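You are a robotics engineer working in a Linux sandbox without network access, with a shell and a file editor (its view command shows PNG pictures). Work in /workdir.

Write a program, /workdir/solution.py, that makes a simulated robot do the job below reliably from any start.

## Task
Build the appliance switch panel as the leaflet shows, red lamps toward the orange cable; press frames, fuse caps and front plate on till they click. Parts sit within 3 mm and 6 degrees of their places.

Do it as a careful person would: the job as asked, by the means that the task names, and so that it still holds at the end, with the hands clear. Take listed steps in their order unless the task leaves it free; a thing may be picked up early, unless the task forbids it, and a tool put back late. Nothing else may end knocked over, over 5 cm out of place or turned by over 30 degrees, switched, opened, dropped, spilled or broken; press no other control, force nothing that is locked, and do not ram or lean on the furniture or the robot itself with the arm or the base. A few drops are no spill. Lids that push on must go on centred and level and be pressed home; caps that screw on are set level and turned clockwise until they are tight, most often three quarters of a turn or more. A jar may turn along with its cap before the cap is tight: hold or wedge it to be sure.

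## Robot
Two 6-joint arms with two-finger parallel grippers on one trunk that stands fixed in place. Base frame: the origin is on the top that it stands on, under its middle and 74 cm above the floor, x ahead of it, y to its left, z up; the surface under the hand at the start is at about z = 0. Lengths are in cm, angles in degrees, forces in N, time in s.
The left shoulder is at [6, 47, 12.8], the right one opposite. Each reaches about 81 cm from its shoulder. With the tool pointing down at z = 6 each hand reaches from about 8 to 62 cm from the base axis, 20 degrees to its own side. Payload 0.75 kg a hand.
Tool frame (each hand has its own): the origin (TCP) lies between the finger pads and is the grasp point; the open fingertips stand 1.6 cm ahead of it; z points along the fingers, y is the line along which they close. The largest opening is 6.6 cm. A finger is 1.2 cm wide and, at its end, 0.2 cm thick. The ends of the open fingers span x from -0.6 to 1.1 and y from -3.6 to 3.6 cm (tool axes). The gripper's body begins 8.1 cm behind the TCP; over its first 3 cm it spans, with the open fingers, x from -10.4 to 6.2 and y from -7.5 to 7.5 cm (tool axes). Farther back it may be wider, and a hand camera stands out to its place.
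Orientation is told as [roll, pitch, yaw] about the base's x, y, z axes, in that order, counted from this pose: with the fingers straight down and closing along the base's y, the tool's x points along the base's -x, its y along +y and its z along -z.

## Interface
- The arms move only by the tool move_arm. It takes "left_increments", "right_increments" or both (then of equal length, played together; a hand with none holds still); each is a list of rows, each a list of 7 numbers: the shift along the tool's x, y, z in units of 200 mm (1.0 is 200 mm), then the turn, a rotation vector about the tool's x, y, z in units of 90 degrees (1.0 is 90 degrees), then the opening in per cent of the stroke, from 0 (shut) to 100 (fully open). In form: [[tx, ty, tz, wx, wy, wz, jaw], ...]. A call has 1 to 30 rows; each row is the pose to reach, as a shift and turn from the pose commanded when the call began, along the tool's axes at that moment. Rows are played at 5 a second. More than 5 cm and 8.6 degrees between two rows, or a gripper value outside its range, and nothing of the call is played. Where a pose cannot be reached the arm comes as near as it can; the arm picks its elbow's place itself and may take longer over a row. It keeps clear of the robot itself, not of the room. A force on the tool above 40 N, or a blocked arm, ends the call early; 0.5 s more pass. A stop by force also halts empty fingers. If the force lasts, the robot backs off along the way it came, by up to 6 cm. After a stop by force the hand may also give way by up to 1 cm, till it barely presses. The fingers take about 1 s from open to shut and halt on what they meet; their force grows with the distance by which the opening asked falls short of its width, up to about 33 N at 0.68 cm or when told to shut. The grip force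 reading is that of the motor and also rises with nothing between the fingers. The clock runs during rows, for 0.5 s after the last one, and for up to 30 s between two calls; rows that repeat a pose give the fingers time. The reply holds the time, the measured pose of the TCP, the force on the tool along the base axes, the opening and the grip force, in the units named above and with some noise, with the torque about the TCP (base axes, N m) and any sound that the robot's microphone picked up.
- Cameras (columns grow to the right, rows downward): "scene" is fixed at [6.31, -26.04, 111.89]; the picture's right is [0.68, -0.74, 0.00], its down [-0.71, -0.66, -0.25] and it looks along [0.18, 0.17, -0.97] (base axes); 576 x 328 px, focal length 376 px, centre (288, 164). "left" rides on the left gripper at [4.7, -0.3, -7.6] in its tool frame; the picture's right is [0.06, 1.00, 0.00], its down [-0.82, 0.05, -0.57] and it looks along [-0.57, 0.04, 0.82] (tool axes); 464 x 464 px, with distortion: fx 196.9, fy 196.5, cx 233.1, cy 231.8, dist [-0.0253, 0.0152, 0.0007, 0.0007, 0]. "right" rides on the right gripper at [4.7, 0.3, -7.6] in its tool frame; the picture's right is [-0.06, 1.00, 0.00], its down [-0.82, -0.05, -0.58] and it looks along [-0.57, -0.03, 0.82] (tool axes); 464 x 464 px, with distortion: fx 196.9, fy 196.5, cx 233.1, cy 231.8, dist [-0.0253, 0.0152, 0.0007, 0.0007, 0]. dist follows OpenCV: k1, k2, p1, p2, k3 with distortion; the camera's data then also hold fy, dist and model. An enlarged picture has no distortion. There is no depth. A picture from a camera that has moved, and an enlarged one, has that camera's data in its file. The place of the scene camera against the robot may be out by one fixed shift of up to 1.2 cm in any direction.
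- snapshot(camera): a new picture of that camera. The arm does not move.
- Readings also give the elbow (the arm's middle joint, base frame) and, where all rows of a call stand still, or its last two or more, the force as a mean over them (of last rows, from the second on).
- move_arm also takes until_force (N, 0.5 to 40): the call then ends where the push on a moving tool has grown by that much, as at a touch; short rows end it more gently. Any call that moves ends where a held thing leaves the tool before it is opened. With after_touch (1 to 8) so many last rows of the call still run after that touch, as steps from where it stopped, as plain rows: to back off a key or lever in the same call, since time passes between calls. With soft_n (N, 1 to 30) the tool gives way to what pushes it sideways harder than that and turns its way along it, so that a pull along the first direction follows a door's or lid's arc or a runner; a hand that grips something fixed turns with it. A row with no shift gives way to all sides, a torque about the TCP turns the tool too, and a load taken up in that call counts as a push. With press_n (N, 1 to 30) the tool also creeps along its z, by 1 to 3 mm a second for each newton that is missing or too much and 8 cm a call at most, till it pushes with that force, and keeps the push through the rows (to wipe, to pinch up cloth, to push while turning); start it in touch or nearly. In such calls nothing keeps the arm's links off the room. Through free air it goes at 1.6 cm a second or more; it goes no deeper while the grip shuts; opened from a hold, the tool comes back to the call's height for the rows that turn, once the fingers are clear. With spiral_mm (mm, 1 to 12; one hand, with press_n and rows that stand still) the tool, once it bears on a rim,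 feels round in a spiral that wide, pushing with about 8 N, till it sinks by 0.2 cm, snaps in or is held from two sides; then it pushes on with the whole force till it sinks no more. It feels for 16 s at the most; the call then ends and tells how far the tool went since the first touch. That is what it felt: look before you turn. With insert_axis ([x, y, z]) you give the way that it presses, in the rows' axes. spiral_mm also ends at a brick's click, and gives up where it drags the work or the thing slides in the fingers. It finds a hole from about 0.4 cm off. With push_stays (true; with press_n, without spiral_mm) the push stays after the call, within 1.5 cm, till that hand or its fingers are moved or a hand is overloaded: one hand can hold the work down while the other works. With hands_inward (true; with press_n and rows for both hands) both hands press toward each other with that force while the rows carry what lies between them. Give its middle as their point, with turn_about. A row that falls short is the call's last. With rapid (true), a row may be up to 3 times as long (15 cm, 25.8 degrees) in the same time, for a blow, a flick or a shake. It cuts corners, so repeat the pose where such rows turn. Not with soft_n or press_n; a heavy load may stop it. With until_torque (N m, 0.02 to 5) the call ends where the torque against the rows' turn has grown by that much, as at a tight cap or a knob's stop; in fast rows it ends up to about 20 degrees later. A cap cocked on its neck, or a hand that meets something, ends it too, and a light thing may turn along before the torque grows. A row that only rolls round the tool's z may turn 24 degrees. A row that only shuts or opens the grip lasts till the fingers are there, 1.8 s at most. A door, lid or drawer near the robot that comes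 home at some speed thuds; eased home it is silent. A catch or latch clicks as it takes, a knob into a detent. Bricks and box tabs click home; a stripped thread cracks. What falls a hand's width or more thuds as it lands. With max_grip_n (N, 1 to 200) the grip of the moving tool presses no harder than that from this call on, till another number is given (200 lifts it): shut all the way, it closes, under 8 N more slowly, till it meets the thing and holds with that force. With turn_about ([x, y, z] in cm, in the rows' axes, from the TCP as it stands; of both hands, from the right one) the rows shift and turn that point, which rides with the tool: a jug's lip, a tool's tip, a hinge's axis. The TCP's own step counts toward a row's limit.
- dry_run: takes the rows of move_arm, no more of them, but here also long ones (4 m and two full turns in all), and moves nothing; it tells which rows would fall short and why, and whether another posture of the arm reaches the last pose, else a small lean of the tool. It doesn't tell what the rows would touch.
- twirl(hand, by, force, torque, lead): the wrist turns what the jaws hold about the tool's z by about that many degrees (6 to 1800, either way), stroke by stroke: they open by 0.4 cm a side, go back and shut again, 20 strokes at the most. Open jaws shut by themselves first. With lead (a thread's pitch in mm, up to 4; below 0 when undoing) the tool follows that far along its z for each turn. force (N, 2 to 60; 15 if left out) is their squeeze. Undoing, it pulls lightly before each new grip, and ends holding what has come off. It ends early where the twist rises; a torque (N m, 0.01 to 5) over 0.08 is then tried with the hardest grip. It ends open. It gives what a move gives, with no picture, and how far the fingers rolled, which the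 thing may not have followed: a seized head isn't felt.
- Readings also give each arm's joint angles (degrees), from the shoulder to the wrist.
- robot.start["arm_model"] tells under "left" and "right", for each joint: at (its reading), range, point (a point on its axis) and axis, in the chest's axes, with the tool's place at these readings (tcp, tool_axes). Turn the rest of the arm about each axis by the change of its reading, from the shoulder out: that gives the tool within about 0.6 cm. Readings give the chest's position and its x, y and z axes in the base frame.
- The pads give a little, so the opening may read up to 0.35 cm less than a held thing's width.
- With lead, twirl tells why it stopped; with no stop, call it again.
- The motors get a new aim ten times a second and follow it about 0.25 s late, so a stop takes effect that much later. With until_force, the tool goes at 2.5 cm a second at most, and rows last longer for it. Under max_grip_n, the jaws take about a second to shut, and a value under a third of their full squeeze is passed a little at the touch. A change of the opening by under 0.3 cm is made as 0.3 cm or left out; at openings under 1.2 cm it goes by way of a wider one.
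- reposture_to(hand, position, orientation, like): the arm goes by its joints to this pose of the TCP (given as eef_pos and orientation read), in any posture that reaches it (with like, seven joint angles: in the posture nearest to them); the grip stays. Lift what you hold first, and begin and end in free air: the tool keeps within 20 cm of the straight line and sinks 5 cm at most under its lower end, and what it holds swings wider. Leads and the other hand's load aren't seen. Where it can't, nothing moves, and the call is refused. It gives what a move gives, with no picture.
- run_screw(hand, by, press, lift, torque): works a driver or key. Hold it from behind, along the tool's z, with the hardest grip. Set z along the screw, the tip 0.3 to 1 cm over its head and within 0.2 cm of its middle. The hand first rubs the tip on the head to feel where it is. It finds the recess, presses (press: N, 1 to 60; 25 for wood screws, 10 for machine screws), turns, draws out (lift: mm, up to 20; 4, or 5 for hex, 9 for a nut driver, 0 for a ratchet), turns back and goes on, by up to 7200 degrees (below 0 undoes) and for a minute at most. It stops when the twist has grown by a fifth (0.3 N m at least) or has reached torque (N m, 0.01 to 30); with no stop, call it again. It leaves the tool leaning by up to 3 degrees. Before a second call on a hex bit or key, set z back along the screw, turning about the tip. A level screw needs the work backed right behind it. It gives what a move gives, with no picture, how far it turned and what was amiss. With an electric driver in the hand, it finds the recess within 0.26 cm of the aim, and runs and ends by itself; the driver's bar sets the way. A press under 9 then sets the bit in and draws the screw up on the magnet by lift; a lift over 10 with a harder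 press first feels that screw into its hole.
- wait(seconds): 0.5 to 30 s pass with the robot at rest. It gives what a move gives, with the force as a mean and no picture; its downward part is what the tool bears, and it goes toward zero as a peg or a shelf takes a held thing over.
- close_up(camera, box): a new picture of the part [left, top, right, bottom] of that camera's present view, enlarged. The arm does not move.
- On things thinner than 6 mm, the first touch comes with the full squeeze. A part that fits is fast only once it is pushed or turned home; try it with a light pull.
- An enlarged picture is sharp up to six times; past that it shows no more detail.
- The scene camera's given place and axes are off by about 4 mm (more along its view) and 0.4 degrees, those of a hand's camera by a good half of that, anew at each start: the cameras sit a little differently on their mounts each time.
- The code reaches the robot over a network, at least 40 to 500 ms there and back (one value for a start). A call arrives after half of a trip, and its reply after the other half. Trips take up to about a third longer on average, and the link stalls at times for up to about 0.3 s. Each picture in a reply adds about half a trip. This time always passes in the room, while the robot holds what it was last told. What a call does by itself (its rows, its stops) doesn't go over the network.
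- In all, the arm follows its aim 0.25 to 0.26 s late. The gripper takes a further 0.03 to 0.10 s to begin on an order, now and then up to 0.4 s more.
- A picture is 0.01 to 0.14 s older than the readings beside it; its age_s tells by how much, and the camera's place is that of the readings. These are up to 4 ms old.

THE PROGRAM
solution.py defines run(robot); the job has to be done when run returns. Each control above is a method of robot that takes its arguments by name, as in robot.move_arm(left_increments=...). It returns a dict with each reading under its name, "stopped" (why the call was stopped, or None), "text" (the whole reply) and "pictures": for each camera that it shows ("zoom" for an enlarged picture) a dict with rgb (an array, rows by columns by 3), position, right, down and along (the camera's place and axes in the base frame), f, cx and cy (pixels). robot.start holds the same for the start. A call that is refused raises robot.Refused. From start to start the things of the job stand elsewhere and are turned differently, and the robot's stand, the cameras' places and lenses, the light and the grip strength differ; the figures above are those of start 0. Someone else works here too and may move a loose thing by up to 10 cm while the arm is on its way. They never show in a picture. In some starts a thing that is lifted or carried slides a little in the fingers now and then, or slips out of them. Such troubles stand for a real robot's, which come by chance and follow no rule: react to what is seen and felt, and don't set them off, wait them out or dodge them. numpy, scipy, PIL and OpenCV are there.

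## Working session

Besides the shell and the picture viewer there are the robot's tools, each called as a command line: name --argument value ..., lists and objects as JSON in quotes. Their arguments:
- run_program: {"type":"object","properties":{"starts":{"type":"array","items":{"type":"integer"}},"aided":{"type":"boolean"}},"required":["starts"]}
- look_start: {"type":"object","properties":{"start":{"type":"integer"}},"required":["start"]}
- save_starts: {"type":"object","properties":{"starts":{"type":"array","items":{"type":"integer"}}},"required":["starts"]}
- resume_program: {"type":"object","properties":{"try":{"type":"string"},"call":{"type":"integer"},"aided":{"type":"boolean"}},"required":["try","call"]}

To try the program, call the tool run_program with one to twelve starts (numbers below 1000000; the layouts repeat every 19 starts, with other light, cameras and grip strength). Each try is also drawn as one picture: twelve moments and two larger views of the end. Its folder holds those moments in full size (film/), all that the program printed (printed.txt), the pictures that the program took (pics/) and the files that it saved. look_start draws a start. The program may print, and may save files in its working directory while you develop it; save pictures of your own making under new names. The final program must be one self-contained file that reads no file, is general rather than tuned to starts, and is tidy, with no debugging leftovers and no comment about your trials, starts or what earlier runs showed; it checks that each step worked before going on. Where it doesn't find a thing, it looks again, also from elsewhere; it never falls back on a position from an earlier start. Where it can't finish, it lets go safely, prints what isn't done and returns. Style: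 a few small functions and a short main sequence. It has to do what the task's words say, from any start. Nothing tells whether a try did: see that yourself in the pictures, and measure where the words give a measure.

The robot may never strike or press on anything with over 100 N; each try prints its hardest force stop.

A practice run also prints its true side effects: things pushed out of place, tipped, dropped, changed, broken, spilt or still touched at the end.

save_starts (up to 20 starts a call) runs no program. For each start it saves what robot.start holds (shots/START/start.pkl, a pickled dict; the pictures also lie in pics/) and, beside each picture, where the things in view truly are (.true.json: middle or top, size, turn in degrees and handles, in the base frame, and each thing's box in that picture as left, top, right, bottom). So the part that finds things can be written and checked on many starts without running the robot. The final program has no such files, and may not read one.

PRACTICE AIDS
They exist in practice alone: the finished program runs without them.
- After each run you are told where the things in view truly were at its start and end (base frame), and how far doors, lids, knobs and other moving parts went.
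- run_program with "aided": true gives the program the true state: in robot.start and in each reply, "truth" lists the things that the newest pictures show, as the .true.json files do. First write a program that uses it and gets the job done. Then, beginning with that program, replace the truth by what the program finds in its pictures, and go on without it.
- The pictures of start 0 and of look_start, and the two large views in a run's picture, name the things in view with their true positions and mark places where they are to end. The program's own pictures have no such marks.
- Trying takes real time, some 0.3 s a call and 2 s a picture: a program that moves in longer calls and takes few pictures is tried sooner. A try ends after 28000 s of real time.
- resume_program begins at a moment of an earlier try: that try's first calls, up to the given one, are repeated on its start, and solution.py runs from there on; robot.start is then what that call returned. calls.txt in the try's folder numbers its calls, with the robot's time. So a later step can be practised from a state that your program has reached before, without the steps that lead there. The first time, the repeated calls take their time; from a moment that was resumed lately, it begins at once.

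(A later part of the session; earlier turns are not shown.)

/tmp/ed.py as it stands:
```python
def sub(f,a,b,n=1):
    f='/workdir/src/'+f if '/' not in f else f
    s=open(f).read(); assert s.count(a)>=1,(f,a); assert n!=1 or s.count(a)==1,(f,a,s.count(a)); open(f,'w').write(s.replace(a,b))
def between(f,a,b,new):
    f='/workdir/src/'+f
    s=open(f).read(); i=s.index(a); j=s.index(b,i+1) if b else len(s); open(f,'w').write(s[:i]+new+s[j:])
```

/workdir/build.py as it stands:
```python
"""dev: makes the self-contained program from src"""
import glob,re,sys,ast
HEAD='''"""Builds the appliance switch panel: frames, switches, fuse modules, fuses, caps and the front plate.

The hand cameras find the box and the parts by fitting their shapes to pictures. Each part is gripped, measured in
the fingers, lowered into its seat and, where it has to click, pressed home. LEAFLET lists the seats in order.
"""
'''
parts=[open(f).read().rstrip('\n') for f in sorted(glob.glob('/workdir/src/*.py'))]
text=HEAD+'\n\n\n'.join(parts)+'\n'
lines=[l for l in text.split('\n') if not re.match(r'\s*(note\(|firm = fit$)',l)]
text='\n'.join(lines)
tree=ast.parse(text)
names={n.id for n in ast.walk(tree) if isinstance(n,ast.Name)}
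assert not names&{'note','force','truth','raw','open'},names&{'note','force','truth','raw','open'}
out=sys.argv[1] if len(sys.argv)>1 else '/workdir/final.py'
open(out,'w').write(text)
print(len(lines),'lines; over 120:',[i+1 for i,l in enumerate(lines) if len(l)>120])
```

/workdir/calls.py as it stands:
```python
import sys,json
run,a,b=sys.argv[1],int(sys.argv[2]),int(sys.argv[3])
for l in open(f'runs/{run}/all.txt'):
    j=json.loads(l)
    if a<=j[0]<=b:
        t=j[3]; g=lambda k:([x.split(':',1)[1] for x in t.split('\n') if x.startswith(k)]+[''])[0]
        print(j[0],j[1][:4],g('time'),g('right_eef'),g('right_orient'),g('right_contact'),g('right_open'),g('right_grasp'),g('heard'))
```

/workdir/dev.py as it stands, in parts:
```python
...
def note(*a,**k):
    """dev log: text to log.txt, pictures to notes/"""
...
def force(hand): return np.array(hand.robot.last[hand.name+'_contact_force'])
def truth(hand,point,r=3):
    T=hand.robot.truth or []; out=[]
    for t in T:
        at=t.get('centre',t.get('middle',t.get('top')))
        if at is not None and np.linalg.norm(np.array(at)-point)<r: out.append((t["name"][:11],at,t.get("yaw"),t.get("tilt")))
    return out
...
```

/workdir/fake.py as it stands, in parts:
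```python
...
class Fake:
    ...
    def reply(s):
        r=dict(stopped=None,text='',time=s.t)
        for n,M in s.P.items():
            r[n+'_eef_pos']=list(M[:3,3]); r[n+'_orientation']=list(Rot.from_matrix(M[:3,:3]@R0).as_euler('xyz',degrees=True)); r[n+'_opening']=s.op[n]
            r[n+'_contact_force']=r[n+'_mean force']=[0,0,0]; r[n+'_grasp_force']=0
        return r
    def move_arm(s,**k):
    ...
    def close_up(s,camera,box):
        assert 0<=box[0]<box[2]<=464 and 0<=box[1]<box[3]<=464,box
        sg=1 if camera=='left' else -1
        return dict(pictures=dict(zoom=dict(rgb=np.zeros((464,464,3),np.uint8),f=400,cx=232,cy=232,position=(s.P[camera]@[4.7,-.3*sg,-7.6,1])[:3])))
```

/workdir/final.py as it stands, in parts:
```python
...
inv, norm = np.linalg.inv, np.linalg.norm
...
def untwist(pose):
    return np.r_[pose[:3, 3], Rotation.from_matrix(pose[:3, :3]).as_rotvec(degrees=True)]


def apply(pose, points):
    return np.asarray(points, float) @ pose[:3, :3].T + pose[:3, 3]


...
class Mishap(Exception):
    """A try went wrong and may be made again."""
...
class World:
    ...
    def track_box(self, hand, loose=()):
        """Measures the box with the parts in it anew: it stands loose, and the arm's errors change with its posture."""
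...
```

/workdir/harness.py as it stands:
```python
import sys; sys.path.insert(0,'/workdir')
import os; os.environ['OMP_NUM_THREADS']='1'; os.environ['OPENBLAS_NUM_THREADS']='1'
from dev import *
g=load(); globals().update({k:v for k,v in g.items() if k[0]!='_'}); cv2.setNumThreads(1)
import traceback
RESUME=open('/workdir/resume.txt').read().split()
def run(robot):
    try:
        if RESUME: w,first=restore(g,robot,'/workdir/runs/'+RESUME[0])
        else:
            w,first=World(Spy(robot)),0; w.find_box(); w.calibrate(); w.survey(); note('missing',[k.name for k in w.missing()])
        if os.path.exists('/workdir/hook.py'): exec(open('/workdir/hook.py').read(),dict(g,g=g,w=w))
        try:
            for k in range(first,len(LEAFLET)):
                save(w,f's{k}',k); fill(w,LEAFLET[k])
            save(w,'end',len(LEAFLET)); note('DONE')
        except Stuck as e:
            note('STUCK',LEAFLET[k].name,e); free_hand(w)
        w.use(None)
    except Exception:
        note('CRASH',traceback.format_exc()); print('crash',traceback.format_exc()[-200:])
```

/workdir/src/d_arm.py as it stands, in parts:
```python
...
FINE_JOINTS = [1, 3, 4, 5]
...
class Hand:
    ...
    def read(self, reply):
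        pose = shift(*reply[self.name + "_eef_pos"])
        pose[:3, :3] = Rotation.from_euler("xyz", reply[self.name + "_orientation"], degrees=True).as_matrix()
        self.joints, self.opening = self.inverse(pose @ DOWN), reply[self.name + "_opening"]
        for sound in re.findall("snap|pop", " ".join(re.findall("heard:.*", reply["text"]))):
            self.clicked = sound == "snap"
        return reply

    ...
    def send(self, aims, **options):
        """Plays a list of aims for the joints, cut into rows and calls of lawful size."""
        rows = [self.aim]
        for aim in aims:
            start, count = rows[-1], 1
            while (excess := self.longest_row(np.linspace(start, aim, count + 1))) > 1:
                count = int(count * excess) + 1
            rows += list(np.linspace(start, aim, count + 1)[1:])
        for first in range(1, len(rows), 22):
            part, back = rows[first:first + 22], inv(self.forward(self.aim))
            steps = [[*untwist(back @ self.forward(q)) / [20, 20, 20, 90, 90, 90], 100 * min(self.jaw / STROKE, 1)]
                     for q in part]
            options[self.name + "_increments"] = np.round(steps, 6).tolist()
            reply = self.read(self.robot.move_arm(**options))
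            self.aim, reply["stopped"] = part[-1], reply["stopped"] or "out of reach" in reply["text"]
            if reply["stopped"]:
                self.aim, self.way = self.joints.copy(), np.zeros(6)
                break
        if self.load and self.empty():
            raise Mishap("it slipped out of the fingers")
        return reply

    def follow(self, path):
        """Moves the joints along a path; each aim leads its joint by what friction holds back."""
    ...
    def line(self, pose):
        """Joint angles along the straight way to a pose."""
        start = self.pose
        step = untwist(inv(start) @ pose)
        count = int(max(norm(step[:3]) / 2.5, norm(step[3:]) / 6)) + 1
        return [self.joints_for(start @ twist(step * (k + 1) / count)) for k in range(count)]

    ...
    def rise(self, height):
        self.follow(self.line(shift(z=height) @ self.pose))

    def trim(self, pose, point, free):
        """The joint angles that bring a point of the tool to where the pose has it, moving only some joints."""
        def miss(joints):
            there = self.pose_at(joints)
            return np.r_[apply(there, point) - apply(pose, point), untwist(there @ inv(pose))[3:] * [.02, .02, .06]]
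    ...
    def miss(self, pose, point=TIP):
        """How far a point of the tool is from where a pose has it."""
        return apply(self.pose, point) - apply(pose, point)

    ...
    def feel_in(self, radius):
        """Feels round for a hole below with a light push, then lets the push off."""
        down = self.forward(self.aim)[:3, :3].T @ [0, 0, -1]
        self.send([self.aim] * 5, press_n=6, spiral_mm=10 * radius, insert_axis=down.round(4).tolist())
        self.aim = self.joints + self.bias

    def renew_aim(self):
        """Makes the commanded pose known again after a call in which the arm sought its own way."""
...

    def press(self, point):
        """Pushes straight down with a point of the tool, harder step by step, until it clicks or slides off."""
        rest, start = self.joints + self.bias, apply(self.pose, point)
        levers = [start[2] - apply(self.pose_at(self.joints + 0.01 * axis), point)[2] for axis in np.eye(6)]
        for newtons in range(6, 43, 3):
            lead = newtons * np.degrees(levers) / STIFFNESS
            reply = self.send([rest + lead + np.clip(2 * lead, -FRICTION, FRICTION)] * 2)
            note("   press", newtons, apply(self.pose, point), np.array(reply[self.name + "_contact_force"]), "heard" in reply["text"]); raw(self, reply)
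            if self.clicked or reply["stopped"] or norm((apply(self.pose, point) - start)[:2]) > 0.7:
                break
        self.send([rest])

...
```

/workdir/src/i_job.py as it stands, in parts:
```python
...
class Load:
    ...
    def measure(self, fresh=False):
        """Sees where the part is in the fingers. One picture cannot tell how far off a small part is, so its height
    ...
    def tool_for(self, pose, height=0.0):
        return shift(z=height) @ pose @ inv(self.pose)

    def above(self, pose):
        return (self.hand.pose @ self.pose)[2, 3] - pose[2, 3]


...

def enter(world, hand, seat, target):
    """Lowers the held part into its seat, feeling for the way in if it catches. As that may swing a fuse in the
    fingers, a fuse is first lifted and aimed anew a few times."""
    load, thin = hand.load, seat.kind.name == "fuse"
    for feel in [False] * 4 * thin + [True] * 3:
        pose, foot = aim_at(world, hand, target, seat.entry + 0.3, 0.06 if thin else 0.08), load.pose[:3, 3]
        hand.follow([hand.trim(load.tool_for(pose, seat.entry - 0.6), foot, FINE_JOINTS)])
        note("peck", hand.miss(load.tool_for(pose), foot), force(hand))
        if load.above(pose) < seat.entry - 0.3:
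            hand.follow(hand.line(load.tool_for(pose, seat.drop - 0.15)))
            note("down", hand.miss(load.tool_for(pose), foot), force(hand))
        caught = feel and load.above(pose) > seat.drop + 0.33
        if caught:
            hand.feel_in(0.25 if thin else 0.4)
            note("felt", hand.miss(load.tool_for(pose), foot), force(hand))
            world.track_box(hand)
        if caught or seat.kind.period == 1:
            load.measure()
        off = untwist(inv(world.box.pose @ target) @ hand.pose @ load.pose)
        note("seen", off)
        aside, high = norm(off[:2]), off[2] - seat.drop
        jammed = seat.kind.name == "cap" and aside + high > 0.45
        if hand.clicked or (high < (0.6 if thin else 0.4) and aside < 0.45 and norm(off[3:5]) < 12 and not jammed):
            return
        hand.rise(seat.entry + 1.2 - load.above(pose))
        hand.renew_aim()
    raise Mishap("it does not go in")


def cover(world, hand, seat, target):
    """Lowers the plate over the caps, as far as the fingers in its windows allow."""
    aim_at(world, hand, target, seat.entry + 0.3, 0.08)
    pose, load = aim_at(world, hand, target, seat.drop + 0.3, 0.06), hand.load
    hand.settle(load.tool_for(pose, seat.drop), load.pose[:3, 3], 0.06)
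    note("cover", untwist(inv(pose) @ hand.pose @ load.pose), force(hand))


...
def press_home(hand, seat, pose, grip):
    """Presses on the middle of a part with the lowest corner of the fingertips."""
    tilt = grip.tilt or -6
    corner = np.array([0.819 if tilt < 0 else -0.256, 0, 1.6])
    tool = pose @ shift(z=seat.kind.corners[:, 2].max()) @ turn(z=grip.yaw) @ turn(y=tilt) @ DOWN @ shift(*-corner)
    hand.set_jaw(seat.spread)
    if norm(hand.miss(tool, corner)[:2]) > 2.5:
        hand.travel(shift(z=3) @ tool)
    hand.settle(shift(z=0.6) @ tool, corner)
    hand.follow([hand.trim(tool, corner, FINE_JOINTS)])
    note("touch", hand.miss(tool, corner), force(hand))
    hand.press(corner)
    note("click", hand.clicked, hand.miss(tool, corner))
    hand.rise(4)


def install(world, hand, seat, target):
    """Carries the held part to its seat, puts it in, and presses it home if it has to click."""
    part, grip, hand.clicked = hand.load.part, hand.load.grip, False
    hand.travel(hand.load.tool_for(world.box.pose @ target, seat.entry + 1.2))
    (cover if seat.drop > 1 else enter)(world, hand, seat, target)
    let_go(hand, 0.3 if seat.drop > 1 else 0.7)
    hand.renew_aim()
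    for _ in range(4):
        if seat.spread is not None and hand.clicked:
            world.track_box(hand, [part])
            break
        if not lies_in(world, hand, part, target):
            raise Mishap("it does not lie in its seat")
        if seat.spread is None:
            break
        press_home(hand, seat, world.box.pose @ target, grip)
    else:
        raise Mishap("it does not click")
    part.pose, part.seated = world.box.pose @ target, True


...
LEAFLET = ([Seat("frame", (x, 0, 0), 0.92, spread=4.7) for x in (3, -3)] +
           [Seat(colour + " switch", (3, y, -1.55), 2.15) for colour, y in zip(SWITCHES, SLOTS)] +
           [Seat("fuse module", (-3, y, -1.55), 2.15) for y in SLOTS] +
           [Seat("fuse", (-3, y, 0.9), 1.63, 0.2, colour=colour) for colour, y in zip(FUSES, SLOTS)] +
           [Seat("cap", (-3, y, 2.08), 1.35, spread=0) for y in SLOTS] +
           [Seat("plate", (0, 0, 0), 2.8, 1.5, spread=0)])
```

View /workdir/pics/m.png

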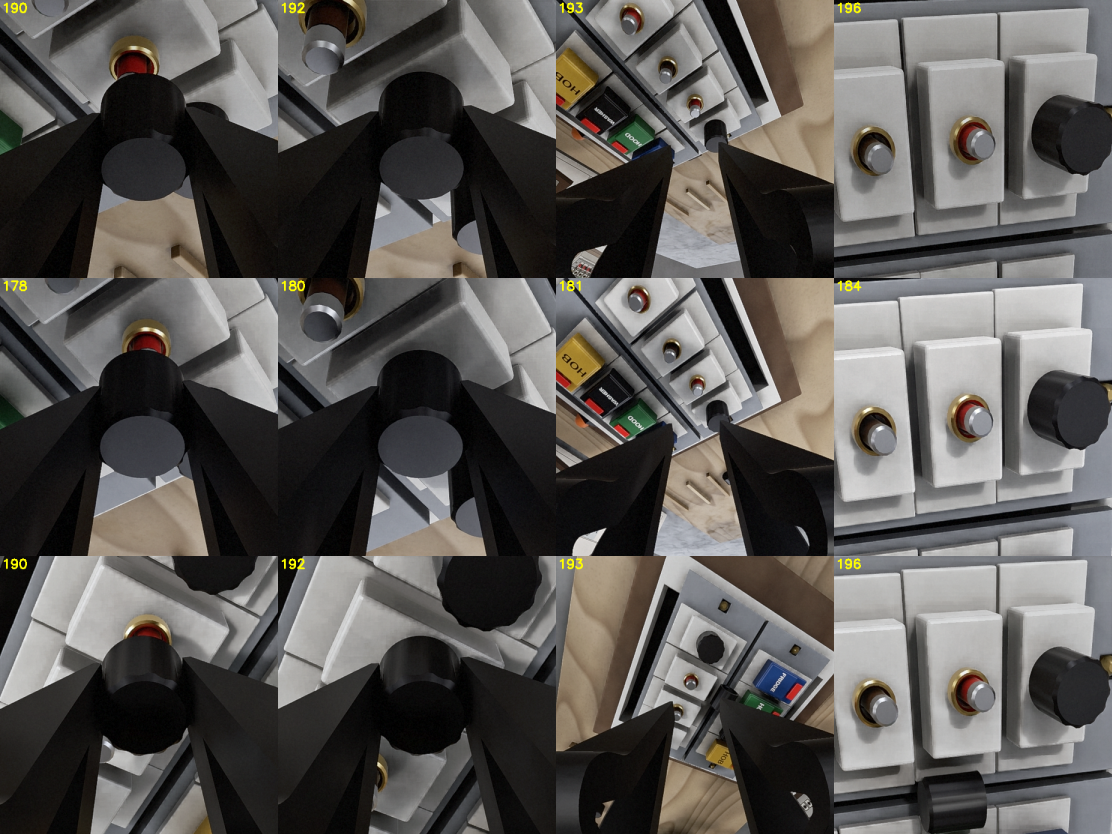

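```bash
cd /workdir && python3 calls.py 047_start107 584 596; echo; python3 calls.py 047_start108 564 576; echo; python3 calls.py 047_start112 582 594; diff <(cat old/src_043/*.py) <(cat src/*.py) | grep -c '^[<>]'
```

```text
586 move  850.4  [30.99, 0.89, 12.37]  [2.6, -16.6, 61.0]  [4.0, 7.8, 1.4]  1.49  32.9 
587 move  851.6  [30.87, 0.81, 12.43]  [2.8, -16.4, 60.9]  [3.7, 5.7, -0.3]  1.49  32.7 
588 move  852.8  [30.79, 0.97, 12.64]  [3.1, -17.0, 61.2]  [2.2, 3.7, -0.9]  1.49  33.0 
589 move  854.0  [30.76, 0.74, 12.32]  [3.0, -16.6, 60.9]  [-1.0, 1.6, 2.5]  1.49  32.9 
590 move  855.4  [30.82, 0.79, 12.44]  [2.9, -16.8, 61.0]  [1.4, 3.2, -1.1]  1.49  32.5 
591 move  856.6  [30.88, 0.96, 12.64]  [3.0, -17.6, 60.9]  [1.0, 1.9, -2.0]  1.49  33.1 
592 move  857.9  [30.86, 0.91, 11.72]  [3.0, -16.4, 60.9]  [-1.4, -4.1, 0.5]  1.49  32.8 
593 move  859.1  [30.88, 0.91, 11.0]  [2.6, -16.9, 61.0]  [0.8, 1.0, 10.5]  1.49  32.8 
595 move  861.2  [30.8, 0.81, 10.64]  [2.4, -16.6, 61.1]  [1.0, 0.3, 2.4]  2.3  0.1 
596 move  862.6  [30.74, 0.96, 14.63]  [2.5, -16.6, 61.4]  [1.2, 1.4, -2.3]  2.3  0.1 

566 move  792.5  [30.28, 2.49, 12.54]  [-0.9, -12.5, 64.1]  [0.7, 2.2, -1.6]  1.48  31.3 
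567 move  793.7  [30.44, 2.51, 12.65]  [-0.9, -13.0, 63.6]  [3.4, 5.8, 0.1]  1.48  31.1 
568 move  794.9  [30.37, 2.61, 12.72]  [-0.7, -13.3, 64.1]  [3.2, 7.3, 0.4]  1.48  31.1 
569 move  796.1  [30.28, 2.52, 11.68]  [-0.5, -11.9, 63.9]  [-2.4, -4.0, -1.0]  1.48  31.1 
570 move  797.3  [30.33, 2.65, 11.28]  [-0.5, -13.3, 63.9]  [4.3, 8.3, 2.8]  1.48  31.1 
572 move  799.2  [30.35, 2.62, 11.28]  [-0.6, -13.3, 63.9]  [3.2, 6.8, 0.3]  2.28  0.0 
573 move  800.6  [30.43, 2.54, 15.33]  [-0.8, -13.4, 63.8]  [0.1, -0.4, -3.5]  2.28  0.1 
574 wait  801.7  [30.44, 2.55, 15.39]  [-0.8, -13.5, 63.8]  [0.5, -1.3, -3.3]  2.28  0.2 
575 repo  802.5  [30.44, 2.57, 15.47]  [-0.8, -13.6, 63.8]  [-1.2, -1.7, -3.4]  2.28  0.0 

582 move  983.1  [30.82, -8.49, 12.36]  [-1.4, 0.6, -59.0]  [2.3, 5.4, 0.0]  1.48  33.2 
583 move  984.4  [30.94, -8.47, 12.45]  [-0.9, 0.6, -58.8]  [2.7, 5.4, 0.2]  1.48  33.1 
584 move  985.8  [30.88, -8.46, 11.49]  [-2.2, 0.2, -58.5]  [-3.1, -3.7, 0.0]  1.48  33.2 
585 move  987.1  [30.95, -8.36, 11.11]  [-0.5, 1.0, -58.9]  [0.5, 2.2, -0.1]  1.48  33.0 
587 move  989.6  [30.94, -8.37, 11.12]  [-0.5, 1.0, -58.9]  [2.3, 3.3, 0.1]  2.28  0.1 
588 move  991.1  [30.98, -8.3, 15.19]  [-0.2, 1.2, -58.7]  [-0.9, -2.2, -3.9]  2.28  0.1 
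589 wait  992.4  [30.99, -8.28, 15.24]  [-0.1, 1.2, -58.7]  [-1.0, -1.0, -2.7]  2.28  0.0 
590 repo  993.4  [30.97, -8.28, 15.34]  [-0.2, 1.2, -58.7]  [-1.2, -1.0, -3.4]  2.28  0.1 
593 move  999.2  [32.55, -11.92, 21.38]  [16.5, -5.1, 1.5]  [4.2, 6.0, 2.2]  2.28  0.1 
32
```

```bash
cd /workdir && cat > solution.py <<'EOF'
import numpy as np
def run(robot):
    box=[150,130,310,290]
    def show(tag,r):
        s=robot.close_up(camera='right',box=box)
        T=[(t.get('middle',t.get('centre')),t.get('tilt')) for t in s.get('truth',[]) if 'cap' in t['name']]
        print(tag,r and (r['right_eef_pos'],r['right_opening'],r['right_grasp_force'],r['right_contact_force'],[l for l in r['text'].split('\n') if 'heard' in l]),T)
    show('start',None)
    for n in (16,8,4,2):
        show(f'grip {n}',robot.move_arm(right_increments=[[0,0,0,0,0,0,0]]*5,max_grip_n=n))
    show('open',robot.move_arm(right_increments=[[0,0,0,0,0,0,34.2]]*5))
    show('up',robot.move_arm(right_increments=[[-.04,0,-.2,0,0,0,34.2]]*3))
EOF
```

```text
(no output)
```

resume_program --try "047_start108" --call 571 --aided true

```text
start 108: the program ran to its end; ended at 807 s after 13 calls; force stops 0; side effects: none; picture: runs/048_start108/film.png
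truly, at the start (base frame, cm): fridge switch module middle [20.0, 32.7, 3.1], turned -72.0 degrees; fuse module middle [34.3, -14.0, 3.3], turned -86.0 degrees; cartridge fuse middle [23.0, -15.1, 2.5], turned -90.0 degrees; hood switch module middle [23.7, 24.7, 3.1], turned -94.0 degrees; fuse module middle [33.9, -19.6, 3.3], turned -89.0 degrees; cartridge fuse middle [23.0, -22.3, 2.5], turned -90.0 degrees; washer switch module middle [13.1, -3.6, 1.9], turned -15.0 degrees; fuse module middle [34.3, -25.2, 3.3], turned -92.0 degrees; cartridge fuse middle [23.0, -18.7, 2.5], turned -90.0 degrees; hob switch module middle [16.8, 17.9, 2.3], turned -100.0 degrees; fuse module middle [31.8, -34.5, 3.3], turned -160.0 degrees; cartridge fuse middle [23.0, -25.9, 2.5], turned -90.0 degrees; grid frame middle [45.5, 22.0, 2.3], turned -90.0 degrees; grid frame middle [36.7, 22.0, 2.3], turned -90.0 degrees; fuse cap middle [27.7, -14.0, 2.1], turned -90.0 degrees; fuse cap middle [27.7, -19.2, 2.1], turned -90.0 degrees
truly, at the end (base frame, cm): fridge switch module middle [36.5, 4.9, 6.9], turned -90.0 degrees; fuse module middle [30.5, 4.8, 7.1], turned 90.0 degrees; hood switch module middle [36.6, 2.4, 6.9], turned -90.0 degrees; fuse module middle [30.5, 2.3, 7.1], turned 90.0 degrees; washer switch module middle [36.5, -0.2, 6.9], turned -90.0 degrees; fuse module middle [30.6, -0.2, 7.1], turned 90.0 degrees; cartridge fuse middle [30.7, -0.2, 8.8], turned 30.0 degrees; hob switch module middle [36.6, -2.7, 6.9], turned -91.0 degrees; fuse module middle [30.5, -2.8, 7.1], turned -90.0 degrees; cartridge fuse middle [30.5, -2.8, 8.8], turned 41.0 degrees; grid frame middle [30.5, 1.0, 6.9], turned -90.0 degrees; grid frame middle [36.5, 1.1, 6.9],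 turned 90.0 degrees; fuse cap middle [30.5, 4.8, 9.6], turned 167.0 degrees; fuse cap middle [30.6, 2.3, 9.7], turned 37.0 degrees; front plate middle [45.5, -32.5, 3.9], turned -90.0 degrees; switch box middle [34.5, 1.1, 4.3], turned -90.0 degrees
start None [([30.5, 4.8, 9.6], 0), ([30.4, 2.2, 10.0], 0)]
grip 16 ([30.35, 2.64, 11.29], 1.51, 16.2, [3.2, 5.9, -0.1], []) [([30.5, 4.8, 9.6], 0), ([30.4, 2.1, 10.0], 0)]
grip 8 ([30.37, 2.61, 11.29], 1.53, 9.6, [2.1, 5.9, 1.4], []) [([30.5, 4.8, 9.6], 0), ([30.4, 2.1, 10.0], 0)]
grip 4 ([30.37, 2.56, 11.3], 1.57, 4.7, [3.8, 6.8, 0.7], []) [([30.5, 4.8, 9.6], 0), ([30.5, 2.1, 10.0], 0)]
grip 2 ([30.37, 2.55, 11.3], 1.57, 4.1, [2.9, 4.9, 0.5], []) [([30.5, 4.8, 9.6], 0), ([30.5, 2.1, 10.0], 0)]
open ([30.39, 2.53, 11.32], 2.26, 0.1, [1.9, 3.6, -0.4], []) [([30.5, 4.8, 9.6], 0), ([30.6, 2.3, 9.7], 0)]
up ([30.11, 2.46, 14.35], 2.26, 0.1, [0.9, 1.5, -3.0], []) [([30.5, 4.8, 9.6], 0), ([30.6, 2.3, 9.7], 0)]
```

```bash
cd /workdir && cat > solution.py <<'EOF'
import numpy as np
def run(robot):
    box=[120,100,340,320]
    def show(tag,r):
        s=robot.close_up(camera='right',box=box)
        T=[(t.get('middle',t.get('centre')),t.get('tilt')) for t in s.get('truth',[]) if 'cap' in t['name']]
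        print(tag,r and (r['right_eef_pos'],r['right_opening'],r['right_grasp_force'],r['right_contact_force'],[l for l in r['text'].split('\n') if 'heard' in l]),T)
    show('open',robot.move_arm(right_increments=[[0,0,0,0,0,0,34.2424]]*5))
    show('up',robot.move_arm(right_increments=[[-.04,0,-.2,0,0,0,34.2]]*3))
EOF
```

```text
(no output)
```

resume_program --try "047_start108" --call 571 --aided true

```text
start 108: the program ran to its end; ended at 801 s after 4 calls; force stops 0; side effects: none; picture: runs/049_start108/film.png
truly, at the start (base frame, cm): fridge switch module middle [20.0, 32.7, 3.1], turned -72.0 degrees; fuse module middle [34.3, -14.0, 3.3], turned -86.0 degrees; cartridge fuse middle [23.0, -15.1, 2.5], turned -90.0 degrees; hood switch module middle [23.7, 24.7, 3.1], turned -94.0 degrees; fuse module middle [33.9, -19.6, 3.3], turned -89.0 degrees; cartridge fuse middle [23.0, -22.3, 2.5], turned -90.0 degrees; washer switch module middle [13.1, -3.6, 1.9], turned -15.0 degrees; fuse module middle [34.3, -25.2, 3.3], turned -92.0 degrees; cartridge fuse middle [23.0, -18.7, 2.5], turned -90.0 degrees; hob switch module middle [16.8, 17.9, 2.3], turned -100.0 degrees; fuse module middle [31.8, -34.5, 3.3], turned -160.0 degrees; cartridge fuse middle [23.0, -25.9, 2.5], turned -90.0 degrees; grid frame middle [45.5, 22.0, 2.3], turned -90.0 degrees; grid frame middle [36.7, 22.0, 2.3], turned -90.0 degrees; fuse cap middle [27.7, -14.0, 2.1], turned -90.0 degrees; fuse cap middle [27.7, -19.2, 2.1], turned -90.0 degrees
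truly, at the end (base frame, cm): fridge switch module middle [36.5, 4.9, 6.9], turned -90.0 degrees; fuse module middle [30.5, 4.8, 7.1], turned 90.0 degrees; hood switch module middle [36.6, 2.4, 6.9], turned -90.0 degrees; fuse module middle [30.5, 2.3, 7.1], turned 90.0 degrees; washer switch module middle [36.5, -0.2, 6.9], turned -90.0 degrees; fuse module middle [30.6, -0.2, 7.1], turned 90.0 degrees; cartridge fuse middle [30.7, -0.2, 8.8], turned 30.0 degrees; hob switch module middle [36.6, -2.7, 6.9], turned -91.0 degrees; fuse module middle [30.5, -2.8, 7.1], turned -90.0 degrees; cartridge fuse middle [30.5, -2.8, 8.8], turned 41.0 degrees; grid frame middle [30.5, 1.0, 6.9], turned -90.0 degrees; grid frame middle [36.5, 1.1, 6.9], turned 90.0 degrees; fuse cap middle [30.5, 4.8, 9.6], turned 167.0 degrees; fuse cap middle [30.5, 2.3, 9.7], turned 58.0 degrees; front plate middle [45.5, -32.5, 3.9], turned -90.0 degrees; switch box middle [34.5, 1.1, 4.3], turned -90.0 degrees
open ([30.34, 2.62, 11.29], 2.28, 0.0, [3.3, 6.4, 0.5], []) [([30.5, 4.8, 9.6], 0), ([30.5, 2.3, 9.7], 0)]
up ([30.17, 2.14, 14.28], 2.28, 0.1, [0.9, 0.4, -3.6], []) [([30.5, 4.8, 9.6], 0), ([30.5, 2.3, 9.7], 0)]
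```

```bash
cd /workdir && cat > solution.py <<'EOF'
import numpy as np
def run(robot):
    box=[0,0,464,464]
    def show(tag,r):
        s=robot.close_up(camera='right',box=box)
        T=[(t.get('middle',t.get('centre')),t.get('tilt')) for t in s.get('truth',[]) if 'cap' in t['name']]
        print(tag,r and (r['right_eef_pos'],r['right_opening'],r['right_grasp_force'],r['right_contact_force'],[l for l in r['text'].split('\n') if 'heard' in l]),T)
    show('now',None)
EOF
```

```text
(no output)
```

resume_program --try "047_start108" --call 572 --aided true

```text
start 108: the program ran to its end; ended at 799 s after 1 calls; force stops 0; side effects: none; picture: runs/050_start108/film.png
truly, at the start (base frame, cm): fridge switch module middle [20.0, 32.7, 3.1], turned -72.0 degrees; fuse module middle [34.3, -14.0, 3.3], turned -86.0 degrees; cartridge fuse middle [23.0, -15.1, 2.5], turned -90.0 degrees; hood switch module middle [23.7, 24.7, 3.1], turned -94.0 degrees; fuse module middle [33.9, -19.6, 3.3], turned -89.0 degrees; cartridge fuse middle [23.0, -22.3, 2.5], turned -90.0 degrees; washer switch module middle [13.1, -3.6, 1.9], turned -15.0 degrees; fuse module middle [34.3, -25.2, 3.3], turned -92.0 degrees; cartridge fuse middle [23.0, -18.7, 2.5], turned -90.0 degrees; hob switch module middle [16.8, 17.9, 2.3], turned -100.0 degrees; fuse module middle [31.8, -34.5, 3.3], turned -160.0 degrees; cartridge fuse middle [23.0, -25.9, 2.5], turned -90.0 degrees; grid frame middle [45.5, 22.0, 2.3], turned -90.0 degrees; grid frame middle [36.7, 22.0, 2.3], turned -90.0 degrees; fuse cap middle [27.7, -14.0, 2.1], turned -90.0 degrees; fuse cap middle [27.7, -19.2, 2.1], turned -90.0 degrees
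truly, at the end (base frame, cm): fridge switch module middle [36.5, 4.9, 6.9], turned -90.0 degrees; fuse module middle [30.5, 4.8, 7.1], turned 90.0 degrees; hood switch module middle [36.6, 2.4, 6.9], turned -90.0 degrees; fuse module middle [30.5, 2.3, 7.1], turned 90.0 degrees; cartridge fuse middle [30.5, 2.3, 8.8], turned 29.0 degrees; washer switch module middle [36.5, -0.2, 6.9], turned -90.0 degrees; fuse module middle [30.6, -0.2, 7.1], turned 90.0 degrees; cartridge fuse middle [30.7, -0.2, 8.8], turned 30.0 degrees; hob switch module middle [36.6, -2.7, 6.9], turned -91.0 degrees; fuse module middle [30.5, -2.8, 7.1], turned -90.0 degrees; cartridge fuse middle [30.5, -2.8, 8.8], turned 41.0 degrees; grid frame middle [30.5, 1.0, 6.9], turned -90.0 degrees; grid frame middle [36.5, 1.1, 6.9], turned 90.0 degrees; fuse cap middle [30.5, 4.8, 9.6], turned 167.0 degrees; fuse cap middle [36.6, 20.6, 2.0], turned 0.0 degrees; front plate middle [45.5, -32.5, 3.9], turned -90.0 degrees
now None [([30.5, 4.8, 9.6], 0), ([36.6, 20.6, 2.0], 90)]
```

```bash
cd /workdir && cp harness.py solution.py; python3 - <<'EOF'
import glob,os,re,collections
C=collections.defaultdict(list); G={}
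for run in sorted(sum((glob.glob('runs/'+p+'_*') for p in ('030','033','043','044','047')),[])):
    last=None
    for l in open(run+'/log.txt'):
        if l.startswith('PLAN'): k=l.split()[1]
        if l.startswith('   press'): last=int(l.split()[1])
        if l.startswith('click True'): C[k].append(last)
        if 'spiral' in l and k=='cap': print(run[5:],l[:330].strip())
for k,v in C.items(): print(k,sorted(collections.Counter(v).items()))
import json
g=[]
for run in sorted(sum((glob.glob('runs/'+p+'_*') for p in ('043','044','047')),[])):
    m=0
    for l in open(run+'/all.txt'):
        x=re.search(r'right_grasp_force: ([\d.]+)',l)
        if x: m=max(m,float(x.group(1)))
    g.append(m)
print(sorted(g))
EOF
```

```text
030_start51 [544] move_arm spiral 771.8 | the right tool went since the first touch: [-0.19, -0.48, -0.33]
030_start54 [536] move_arm spiral 902.6 | the right tool went since the first touch: [0.0, 0.12, 0.0]
030_start56 [596] move_arm spiral 910.2 | the right tool went since the first touch: [0.12, 0.01, -0.31] / stops so far: 1, the hardest at 40 N
033_start58 [562] move_arm spiral 968.0 | the right tool went since the first touch: [-0.08, -0.06, 0.0]
033_start65 [543] move_arm spiral 750.3 | the right tool went since the first touch: [-0.12, 0.02, -0.02]
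033_start65 [667] move_arm spiral 917.0 | the right tool went since the first touch: [0.21, 0.1, -0.34]
043_start82 [630] move_arm spiral 916.7 | the right tool went since the first touch: [-0.16, -0.36, -0.39]
044_start101 [626] move_arm spiral 935.9 | the right tool went since the first touch: [-0.16, -0.05, 0.0]
044_start101 [682] move_arm spiral 1023.1 | the right tool went since the first touch: [0.08, 0.19, -0.39]
044_start92 [527] move_arm spiral 1074.5 | the right tool went since the first touch: [-0.02, 0.27, -0.34]
044_start96 [509] move_arm spiral 750.9 | the right tool went since the first touch: [0.05, 0.27, -0.03]
047_start113 [638] move_arm spiral 886.7 | the right tool went since the first touch: [-0.02, -0.38, -0.37]
frame [(12, 9), (15, 29), (18, 56), (21, 25), (24, 1)]
cap [(6, 22), (9, 62), (12, 52), (15, 54), (18, 29), (21, 3), (24, 3), (27, 1), (39, 1)]
plate [(15, 5), (18, 26), (21, 19), (24, 3)]
[28.7, 30.9, 31.7, 31.8, 31.8, 32.0, 33.5, 33.5, 33.6, 33.6, 33.6, 33.7, 33.7, 33.7, 33.7, 33.7, 33.7, 33.7, 33.7, 33.7, 33.8, 33.8, 33.8, 33.8, 33.8, 33.8, 33.9, 33.9, 33.9, 33.9, 33.9, 33.9, 33.9, 33.9, 34.0, 34.1]
```

```bash
cd /workdir && python3 - <<'EOF'
exec(open('/tmp/ed.py').read())
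f='src/i_job.py'
between(f,'def enter(world, hand, seat, target):','def cover(','''def lower(world, hand, seat, target):
    """Aims the held part and lowers it a little way into its seat, and all the way if it has not caught there."""
    load = hand.load
    pose, foot = aim_at(world, hand, target, seat.entry + 0.3, 0.06 if seat.drop else 0.08), load.pose[:3, 3]
    hand.follow([hand.trim(load.tool_for(pose, seat.entry - 0.6), foot, FINE_JOINTS)])
    note("peck", hand.miss(load.tool_for(pose), foot), force(hand))
    if load.above(pose) < seat.entry - 0.3:
        hand.follow(hand.line(load.tool_for(pose, seat.drop - 0.15)))
        note("down", hand.miss(load.tool_for(pose), foot), force(hand), truth(hand, pose[:3, 3], 2))
    return pose


def draw_out(hand, seat, pose):
    hand.rise(seat.entry + 1.2 - hand.load.above(pose))
    hand.renew_aim()


def enter(world, hand, seat, target):
    """Lowers the held part into its seat, feeling for the way in if it catches. As that may swing a fuse in the
    fingers, a fuse is first lifted and aimed anew a few times."""
    load, thin = hand.load, seat.kind.name == "fuse"
    for feel in [False] * 4 * thin + [True] * 3:
        pose = lower(world, hand, seat, target)
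        caught = feel and load.above(pose) > seat.drop + 0.33
        if caught:
            hand.feel_in(0.25 if thin else 0.4)
            note("felt", hand.miss(load.tool_for(pose), load.pose[:3, 3]), force(hand))
            world.track_box(hand)
        if caught or thin:
            load.measure()
        off = untwist(inv(world.box.pose @ target) @ hand.pose @ load.pose)
        note("seen", off)
        if hand.clicked or (off[2] < seat.drop + (0.6 if thin else 0.4) and norm(off[:2]) < 0.45 and
                            norm(off[3:5]) < 12):
            return
        draw_out(hand, seat, pose)
    raise Mishap("it does not go in")


def clip(world, hand, seat, target):
    """Lowers a cap over its fuse and presses it home in the fingers: let go before it clicks, it may spring off."""
    for most in (21, 30, 39, 39):
        pose = lower(world, hand, seat, target)
        if hand.load.above(pose) < 0.4:
            hand.press(hand.load.pose[:3, 3], most)
        if not hand.clicked and hand.load.above(pose) < 0.8:
            hand.feel_in(0.3)
            note("felt", hand.miss(hand.load.tool_for(pose), hand.load.pose[:3, 3]), force(hand))
            hand.press(hand.load.pose[:3, 3], most)
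        note("clip", hand.clicked, hand.miss(hand.load.tool_for(pose), hand.load.pose[:3, 3]), force(hand))
        if hand.clicked:
            return
        draw_out(hand, seat, pose)
    raise Mishap("it does not click")


''')
sub(f,'''    (cover if seat.drop > 1 else enter)(world, hand, seat, target)''','''    {"plate": cover, "cap": clip}.get(seat.kind.name, enter)(world, hand, seat, target)''')
sub(f,'hand.press(corner)','hand.press(corner, 42)')
f='src/d_arm.py'
sub(f,'''    def press(self, point):
        """Pushes straight down with a point of the tool, harder step by step, until it clicks or slides off."""''','''    def press(self, point, most):
        """Pushes straight down with a point of the tool, harder step by step, until it clicks or slides off."""''')
sub(f,'''        for newtons in range(6, 43, 3):
            lead''','''        for newtons in range(6, most + 1, 3):
            if self.clicked or norm((apply(self.pose, point) - start)[:2]) > 0.7:
                break
            lead''')
sub(f,'''            if self.clicked or reply["stopped"] or norm((apply(self.pose, point) - start)[:2]) > 0.7:
                break
        self.send([rest])''','''            if reply["stopped"]:
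                break
        self.send([self.joints + self.bias])''')
EOF
sed -n '/def press/,/def viewpoint/p' src/d_arm.py
cat > hook.py <<'EOF'
# stress: aim each cap's first try off by 0.25 cm
def _wrap(g):
    import numpy as np
    old=g['aim_at']; rng=np.random.default_rng(1); seen=set()
    def aim_at(world,hand,target,height,within):
        if hand.load.part.kind.name=='cap' and id(hand.load) not in seen:
            seen.add(id(hand.load)); g.setdefault('_keep',[]).append(hand.load); a=rng.uniform(0,6.3)
            target=target@g['shift'](.25*np.cos(a),.25*np.sin(a),0)
        return old(world,hand,target,height,within)
    g['aim_at']=aim_at
_wrap(g)
del LEAFLET[18:]
EOF
grep -h "saved s14" runs/047_start{107,108,112}/log.txt; echo 047_start108/s14.pkl > resume.txt
```

```text
    def press(self, point):
        """Pushes straight down with a point of the tool, harder step by step, until it clicks or slides off."""
        rest, start = self.joints + self.bias, apply(self.pose, point)
        levers = [start[2] - apply(self.pose_at(self.joints + 0.01 * axis), point)[2] for axis in np.eye(6)]
        for newtons in range(6, 43, 3):
            lead = newtons * np.degrees(levers) / STIFFNESS
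            reply = self.send([rest + lead + np.clip(2 * lead, -FRICTION, FRICTION)] * 2)
            note("   press", newtons, apply(self.pose, point), np.array(reply[self.name + "_contact_force"]), "heard" in reply["text"]); raw(self, reply)
            if self.clicked or reply["stopped"] or norm((apply(self.pose, point) - start)[:2]) > 0.7:
                break
        self.send([rest])

    def viewpoint(self, point, distance, yaw=0.0, lean=0.0):
saved s14 at call 527 t 769.2 cpu 92
saved s14 at call 511 t 717.2 cpu 79
saved s14 at call 529 t 902.7 cpu 93Traceback (most recent call last):
  File "<stdin>", line 3, in <module>
  File "<string>", line 6, in between
FileNotFoundError: [Errno 2] No such file or directory: '/workdir/src/src/i_job.py'
```

```bash
cd /workdir && cat /tmp/ed.py; git -C /workdir status 2>/dev/null | head -1; grep -n "jammed\|part.colour = None\|def lift" src/i_job.py
```

```text
def sub(f,a,b,n=1):
    f='/workdir/src/'+f if '/' not in f else f
    s=open(f).read(); assert s.count(a)>=1,(f,a); assert n!=1 or s.count(a)==1,(f,a,s.count(a)); open(f,'w').write(s.replace(a,b))
def between(f,a,b,new):
    f='/workdir/src/'+f
    s=open(f).read(); i=s.index(a); j=s.index(b,i+1) if b else len(s); open(f,'w').write(s[:i]+new+s[j:])
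97:def lift(world, hand, part, grip):
159:        jammed = seat.kind.name == "cap" and aside + high > 0.45
160:        if hand.clicked or (high < (0.6 if thin else 0.4) and aside < 0.45 and norm(off[3:5]) < 12 and not jammed):
260:                part.colour = None
```

```bash
cd /workdir && python3 - <<'EOF'
exec(open('/tmp/ed.py').read())
f='i_job.py'
between(f,'def enter(world, hand, seat, target):','def cover(','''def lower(world, hand, seat, target):
    """Aims the held part and lowers it a little way into its seat, and all the way if it has not caught there."""
    load, within = hand.load, 0.06 if seat.kind.period == 1 else 0.08
    pose, foot = aim_at(world, hand, target, seat.entry + 0.3, within), load.pose[:3, 3]
    hand.follow([hand.trim(load.tool_for(pose, seat.entry - 0.6), foot, FINE_JOINTS)])
    note("peck", hand.miss(load.tool_for(pose), foot), force(hand))
    if load.above(pose) < seat.entry - 0.3:
        hand.follow(hand.line(load.tool_for(pose, seat.drop - 0.15)))
        note("down", hand.miss(load.tool_for(pose), foot), force(hand))
    return pose


def draw_out(hand, seat, pose):
    hand.rise(seat.entry + 1.2 - hand.load.above(pose))
    hand.renew_aim()


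def enter(world, hand, seat, target):
    """Lowers the held part into its seat, feeling for the way in if it catches. As that may swing a fuse in the
    fingers, a fuse is first lifted and aimed anew a few times."""
    load, thin = hand.load, seat.kind.name == "fuse"
    for feel in [False] * 4 * thin + [True] * 3:
        pose = lower(world, hand, seat, target)
        caught = feel and load.above(pose) > seat.drop + 0.33
        if caught:
            hand.feel_in(0.25 if thin else 0.4)
            note("felt", hand.miss(load.tool_for(pose), load.pose[:3, 3]), force(hand))
            world.track_box(hand)
        if caught or thin:
            load.measure()
        off = untwist(inv(world.box.pose @ target) @ hand.pose @ load.pose)
        note("seen", off)
        if hand.clicked or (off[2] < seat.drop + (0.6 if thin else 0.4) and norm(off[:2]) < 0.45 and
                            norm(off[3:5]) < 12):
            return
        draw_out(hand, seat, pose)
    raise Mishap("it does not go in")


def clip(world, hand, seat, target):
    """Lowers a cap over its fuse and presses it home in the fingers: let go before it clicks, it may spring off."""
    load = hand.load
    for most in (21, 30, 39, 39):
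        pose = lower(world, hand, seat, target)
        if load.above(pose) < 0.4:
            hand.press(load.pose[:3, 3], most)
        if not hand.clicked and load.above(pose) < 0.8:
            hand.feel_in(0.3)
            note("felt", hand.miss(load.tool_for(pose), load.pose[:3, 3]), force(hand))
            hand.press(load.pose[:3, 3], most)
        note("clip", hand.clicked, hand.miss(load.tool_for(pose), load.pose[:3, 3]), force(hand))
        if hand.clicked:
            return
        draw_out(hand, seat, pose)
    raise Mishap("it does not click")


''')
sub(f,'''    (cover if seat.drop > 1 else enter)(world, hand, seat, target)''','''    {"plate": cover, "cap": clip}.get(seat.kind.name, enter)(world, hand, seat, target)''')
sub(f,'hand.press(corner)','hand.press(corner, 42)')
f='d_arm.py'
sub(f,'''    def press(self, point):''','''    def press(self, point, most):''')
sub(f,'''        for newtons in range(6, 43, 3):
            lead''','''        for newtons in range(6, most + 1, 3):
            if self.clicked or norm((apply(self.pose, point) - start)[:2]) > 0.7:
                break
            lead''')
sub(f,'''            if self.clicked or reply["stopped"] or norm((apply(self.pose, point) - start)[:2]) > 0.7:
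                break
        self.send([rest])''','''            if reply["stopped"]:
                break
        self.send([self.joints + self.bias])''')
EOF
python3 build.py; cat resume.txt; cmp harness.py solution.py
```

```text
1506 lines; over 120: []
047_start108/s14.pkl
```

resume_program --try "047_start108" --call 511

```text
start 108: the program ran to its end; ended at 969 s after 158 calls; force stops 0; side effects: none; picture: runs/051_start108/film.png
truly, at the start (base frame, cm): fridge switch module middle [20.0, 32.7, 3.1], turned -72.0 degrees; fuse module middle [34.3, -14.0, 3.3], turned -86.0 degrees; cartridge fuse middle [23.0, -15.1, 2.5], turned -90.0 degrees; hood switch module middle [23.7, 24.7, 3.1], turned -94.0 degrees; fuse module middle [33.9, -19.6, 3.3], turned -89.0 degrees; cartridge fuse middle [23.0, -22.3, 2.5], turned -90.0 degrees; washer switch module middle [13.1, -3.6, 1.9], turned -15.0 degrees; fuse module middle [34.3, -25.2, 3.3], turned -92.0 degrees; cartridge fuse middle [23.0, -18.7, 2.5], turned -90.0 degrees; hob switch module middle [16.8, 17.9, 2.3], turned -100.0 degrees; fuse module middle [31.8, -34.5, 3.3], turned -160.0 degrees; cartridge fuse middle [23.0, -25.9, 2.5], turned -90.0 degrees; grid frame middle [45.5, 22.0, 2.3], turned -90.0 degrees; grid frame middle [36.7, 22.0, 2.3], turned -90.0 degrees; fuse cap middle [27.7, -14.0, 2.1], turned -90.0 degrees; fuse cap middle [27.7, -19.2, 2.1], turned -90.0 degrees
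truly, at the end (base frame, cm): fridge switch module middle [36.2, 5.0, 6.9], turned -90.0 degrees; fuse module middle [30.2, 5.0, 7.1], turned 90.0 degrees; hood switch module middle [36.3, 2.5, 6.9], turned -91.0 degrees; fuse module middle [30.2, 2.5, 7.1], turned 90.0 degrees; washer switch module middle [36.1, -0.1, 6.9], turned -91.0 degrees; fuse module middle [30.2, -0.1, 7.1], turned 90.0 degrees; hob switch module middle [36.2, -2.6, 6.9], turned -91.0 degrees; fuse module middle [30.1, -2.6, 7.1], turned -90.0 degrees; grid frame middle [30.2, 1.2, 6.9], turned -90.0 degrees; grid frame middle [36.2, 1.2, 6.9], turned 89.0 degrees; fuse cap middle [30.2, 5.0, 9.6], turned 167.0 degrees; fuse cap middle [30.2, 2.5, 9.6], turned 37.0 degrees; fuse cap middle [30.2, -0.1, 9.6], turned 45.0 degrees; fuse cap middle [30.1, -2.6, 9.6], turned 60.0 degrees; front plate middle [45.5, -32.5, 3.9], turned -90.0 degrees
```

```bash
cd /workdir; cut -c1-150 runs/051_start108/log.txt | sed 's/  */ /g' | grep -v "^held\|^panel\|^recog\|^shut\|^saved"
```

```text
PLAN cap at x -3, y 3.81 in the box [ 27.63 -14.09 2.04] right -12 1.56 0.0 1.64 True [-3. 3.81 2.08]
over [ 0.16 -0.06 1.34 -0.27 -1.15 0.06] [-4.7 -8.7 -2.7]
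peck [0.04 0.12 0.98] [0. 0.5 1.8]
down [0.03 0.13 0.35] [4. 9.9 4.1]
 press 6 [30.53 5.13 9.11] [-0.6 -1. 9.1] False
 press 9 [30.53 5.13 9.09] [ 2.2 3.3 17.2] False
 press 12 [30.53 5.12 9.09] [-2.2 -3.9 15.1] False
 press 15 [30.53 5.11 9.08] [ 1.1 3.1 20.3] False
 press 18 [30.52 5.08 9.04] [-1.5 -2.7 18.5] False
 press 21 [30.5 5.15 8.93] [ 3. 8.7 27. ] False
 [542] move_arm spiral 775.3 | the right tool went since the first touch: [-0.16, -0.02, -0.18]
felt [-0.07 0.29 -0.02] [ -3.9 -13.6 11. ]
 [543] move_arm 776.3 | heard: snap
 press 6 [30.49 5.36 8.66] [ -3.9 -14.8 21.1] True
clip True [-0.01 0.41 -0.1 ] [ -4. -13.9 11.9]
PLAN cap at x -3, y 1.27 in the box [ 27.56 -19.22 2.01] right -12 1.56 0.0 1.32 True [-3. 1.27 2.08]
over [-0.04 -0.06 1.57 -0.1 0.13 0. ] [-1.5 -3.2 0. ]
peck [0.02 0.07 0.79] [0.4 0.3 2.3]
down [0.05 0.1 0.17] [4. 8. 2.6]
 press 6 [30.38 2.7 8.95] [ 2. 3.7 14.8] False
 press 9 [30.37 2.69 8.95] [ 0.8 2.9 16.9] False
 press 12 [30.36 2.69 8.94] [ 3.1 4.7 18.6] False
 press 15 [30.35 2.67 8.92] [ 1.1 3.9 22.2] False
 press 18 [30.32 2.6 8.85] [ 0.3 -1.4 20.2] False
 press 21 [30.28 2.61 8.75] [ 3.4 6.1 25.8] False
 [582] move_arm spiral 842.0 | the right tool went since the first touch: [0.13, -0.26, -0.32]
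felt [ 0.22 0.04 -0.34] [ -5.4 -13.3 10.7]
 [583] move_arm 843.0 | heard: snap
 press 6 [30.54 2.61 8.34] [-3.1 -8.1 21.4] True
clip True [ 0.2 0.01 -0.44] [ -4.4 -11.1 9.5]
PLAN cap at x -3, y -1.27 in the box [ 27.41 -24.55 2.03] right -6 1.56 0.0 1.02 True [-3. -1.27 2.08]
over [ 0.01 -0.02 1.67 -0.39 -0.32 0.1 ] [ 5. 10.3 1.3]
peck [0.01 0.05 1.1 ] [-2.7 -7.4 3.7]
clip False [0.01 0.05 1.1 ] [-2.7 -7.4 3.7]
over [ 0.05 0.13 1.5 1.16 -0.27 -0.27] [-2.9 -4.1 -0.4]
peck [0.09 0.13 0.89] [-2.1 -4. 0.5]
down [ 0.06 0.01 -0. ] [4.6 9.6 2.3]
 press 6 [30.39 -0.23 8.68] [-1.3 -2.5 8.7] False
 press 9 [30.39 -0.23 8.66] [-0.1 1.5 12.4] False
 [625] move_arm 895.1 | heard: snap
 press 12 [30.41 -0.2 8.56] [ 1.6 3.2 14.4] True
clip True [ 0.06 0.04 -0.13] [-1.4 -3.2 0.3]
PLAN cap at x -3, y -3.81 in the box [ 27.4 -29.75 2.02] right -6 1.56 0.0 0.9 True [-3. -3.81 2.08]
over [ 0.03 -0. 1.72 -0.2 -0.06 -0.02] [ 3.5 6.8 -0.4]
peck [0.15 0.11 0.91] [1.1 0.4 1.6]
down [0.06 0.03 0.28] [3.4 5.4 3.5]
 press 6 [30.23 -2.55 9.02] [ 0.1 0.8 13.9] False
 press 9 [30.23 -2.57 9.02] [-1.8 -3.4 15.1] False
 press 12 [30.22 -2.56 9. ] [-1.5 -2.6 16.4] False
 press 15 [30.2 -2.57 8.99] [ 2. 4. 22.9] False
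 press 18 [30.2 -2.56 8.97] [ 0.3 -0.1 23. ] False
 press 21 [30.19 -2.57 8.96] [-0.3 -0.9 24.7] False
 [661] move_arm spiral 957.0 | the right tool went since the first touch: [-0.09, 0.06, -0.29]
felt [-0.01 0.14 -0.05] [-3.3 -9.3 5.3]
 [662] move_arm 958.0 | heard: snap
 press 6 [30.17 -2.53 8.53] [ 0.8 -4.9 18.5] True
clip True [-0. 0.05 -0.2 ] [-2.1 -7.5 4.8]
DONE
```

```bash
cd /workdir && : > resume.txt; cat > hook.py <<'EOF'
# stress: aim half of the caps' first tries off by 0.1 to 0.35 cm
def _wrap(g):
    import numpy as np
    old=g['aim_at']; rng=np.random.default_rng(); seen=[]
    def aim_at(world,hand,target,height,within):
        if hand.load.part.kind.name=='cap' and hand.load not in seen:
            seen.append(hand.load); a=rng.uniform(0,6.3); r=rng.uniform(.1,.35)*(rng.random()<.5)
            g['note']('stress',float(r)); target=target@g['shift'](r*np.cos(a),r*np.sin(a),0)
        return old(world,hand,target,height,within)
    g['aim_at']=aim_at
_wrap(g)
EOF
cmp harness.py solution.py
```

```text
(no output)
```

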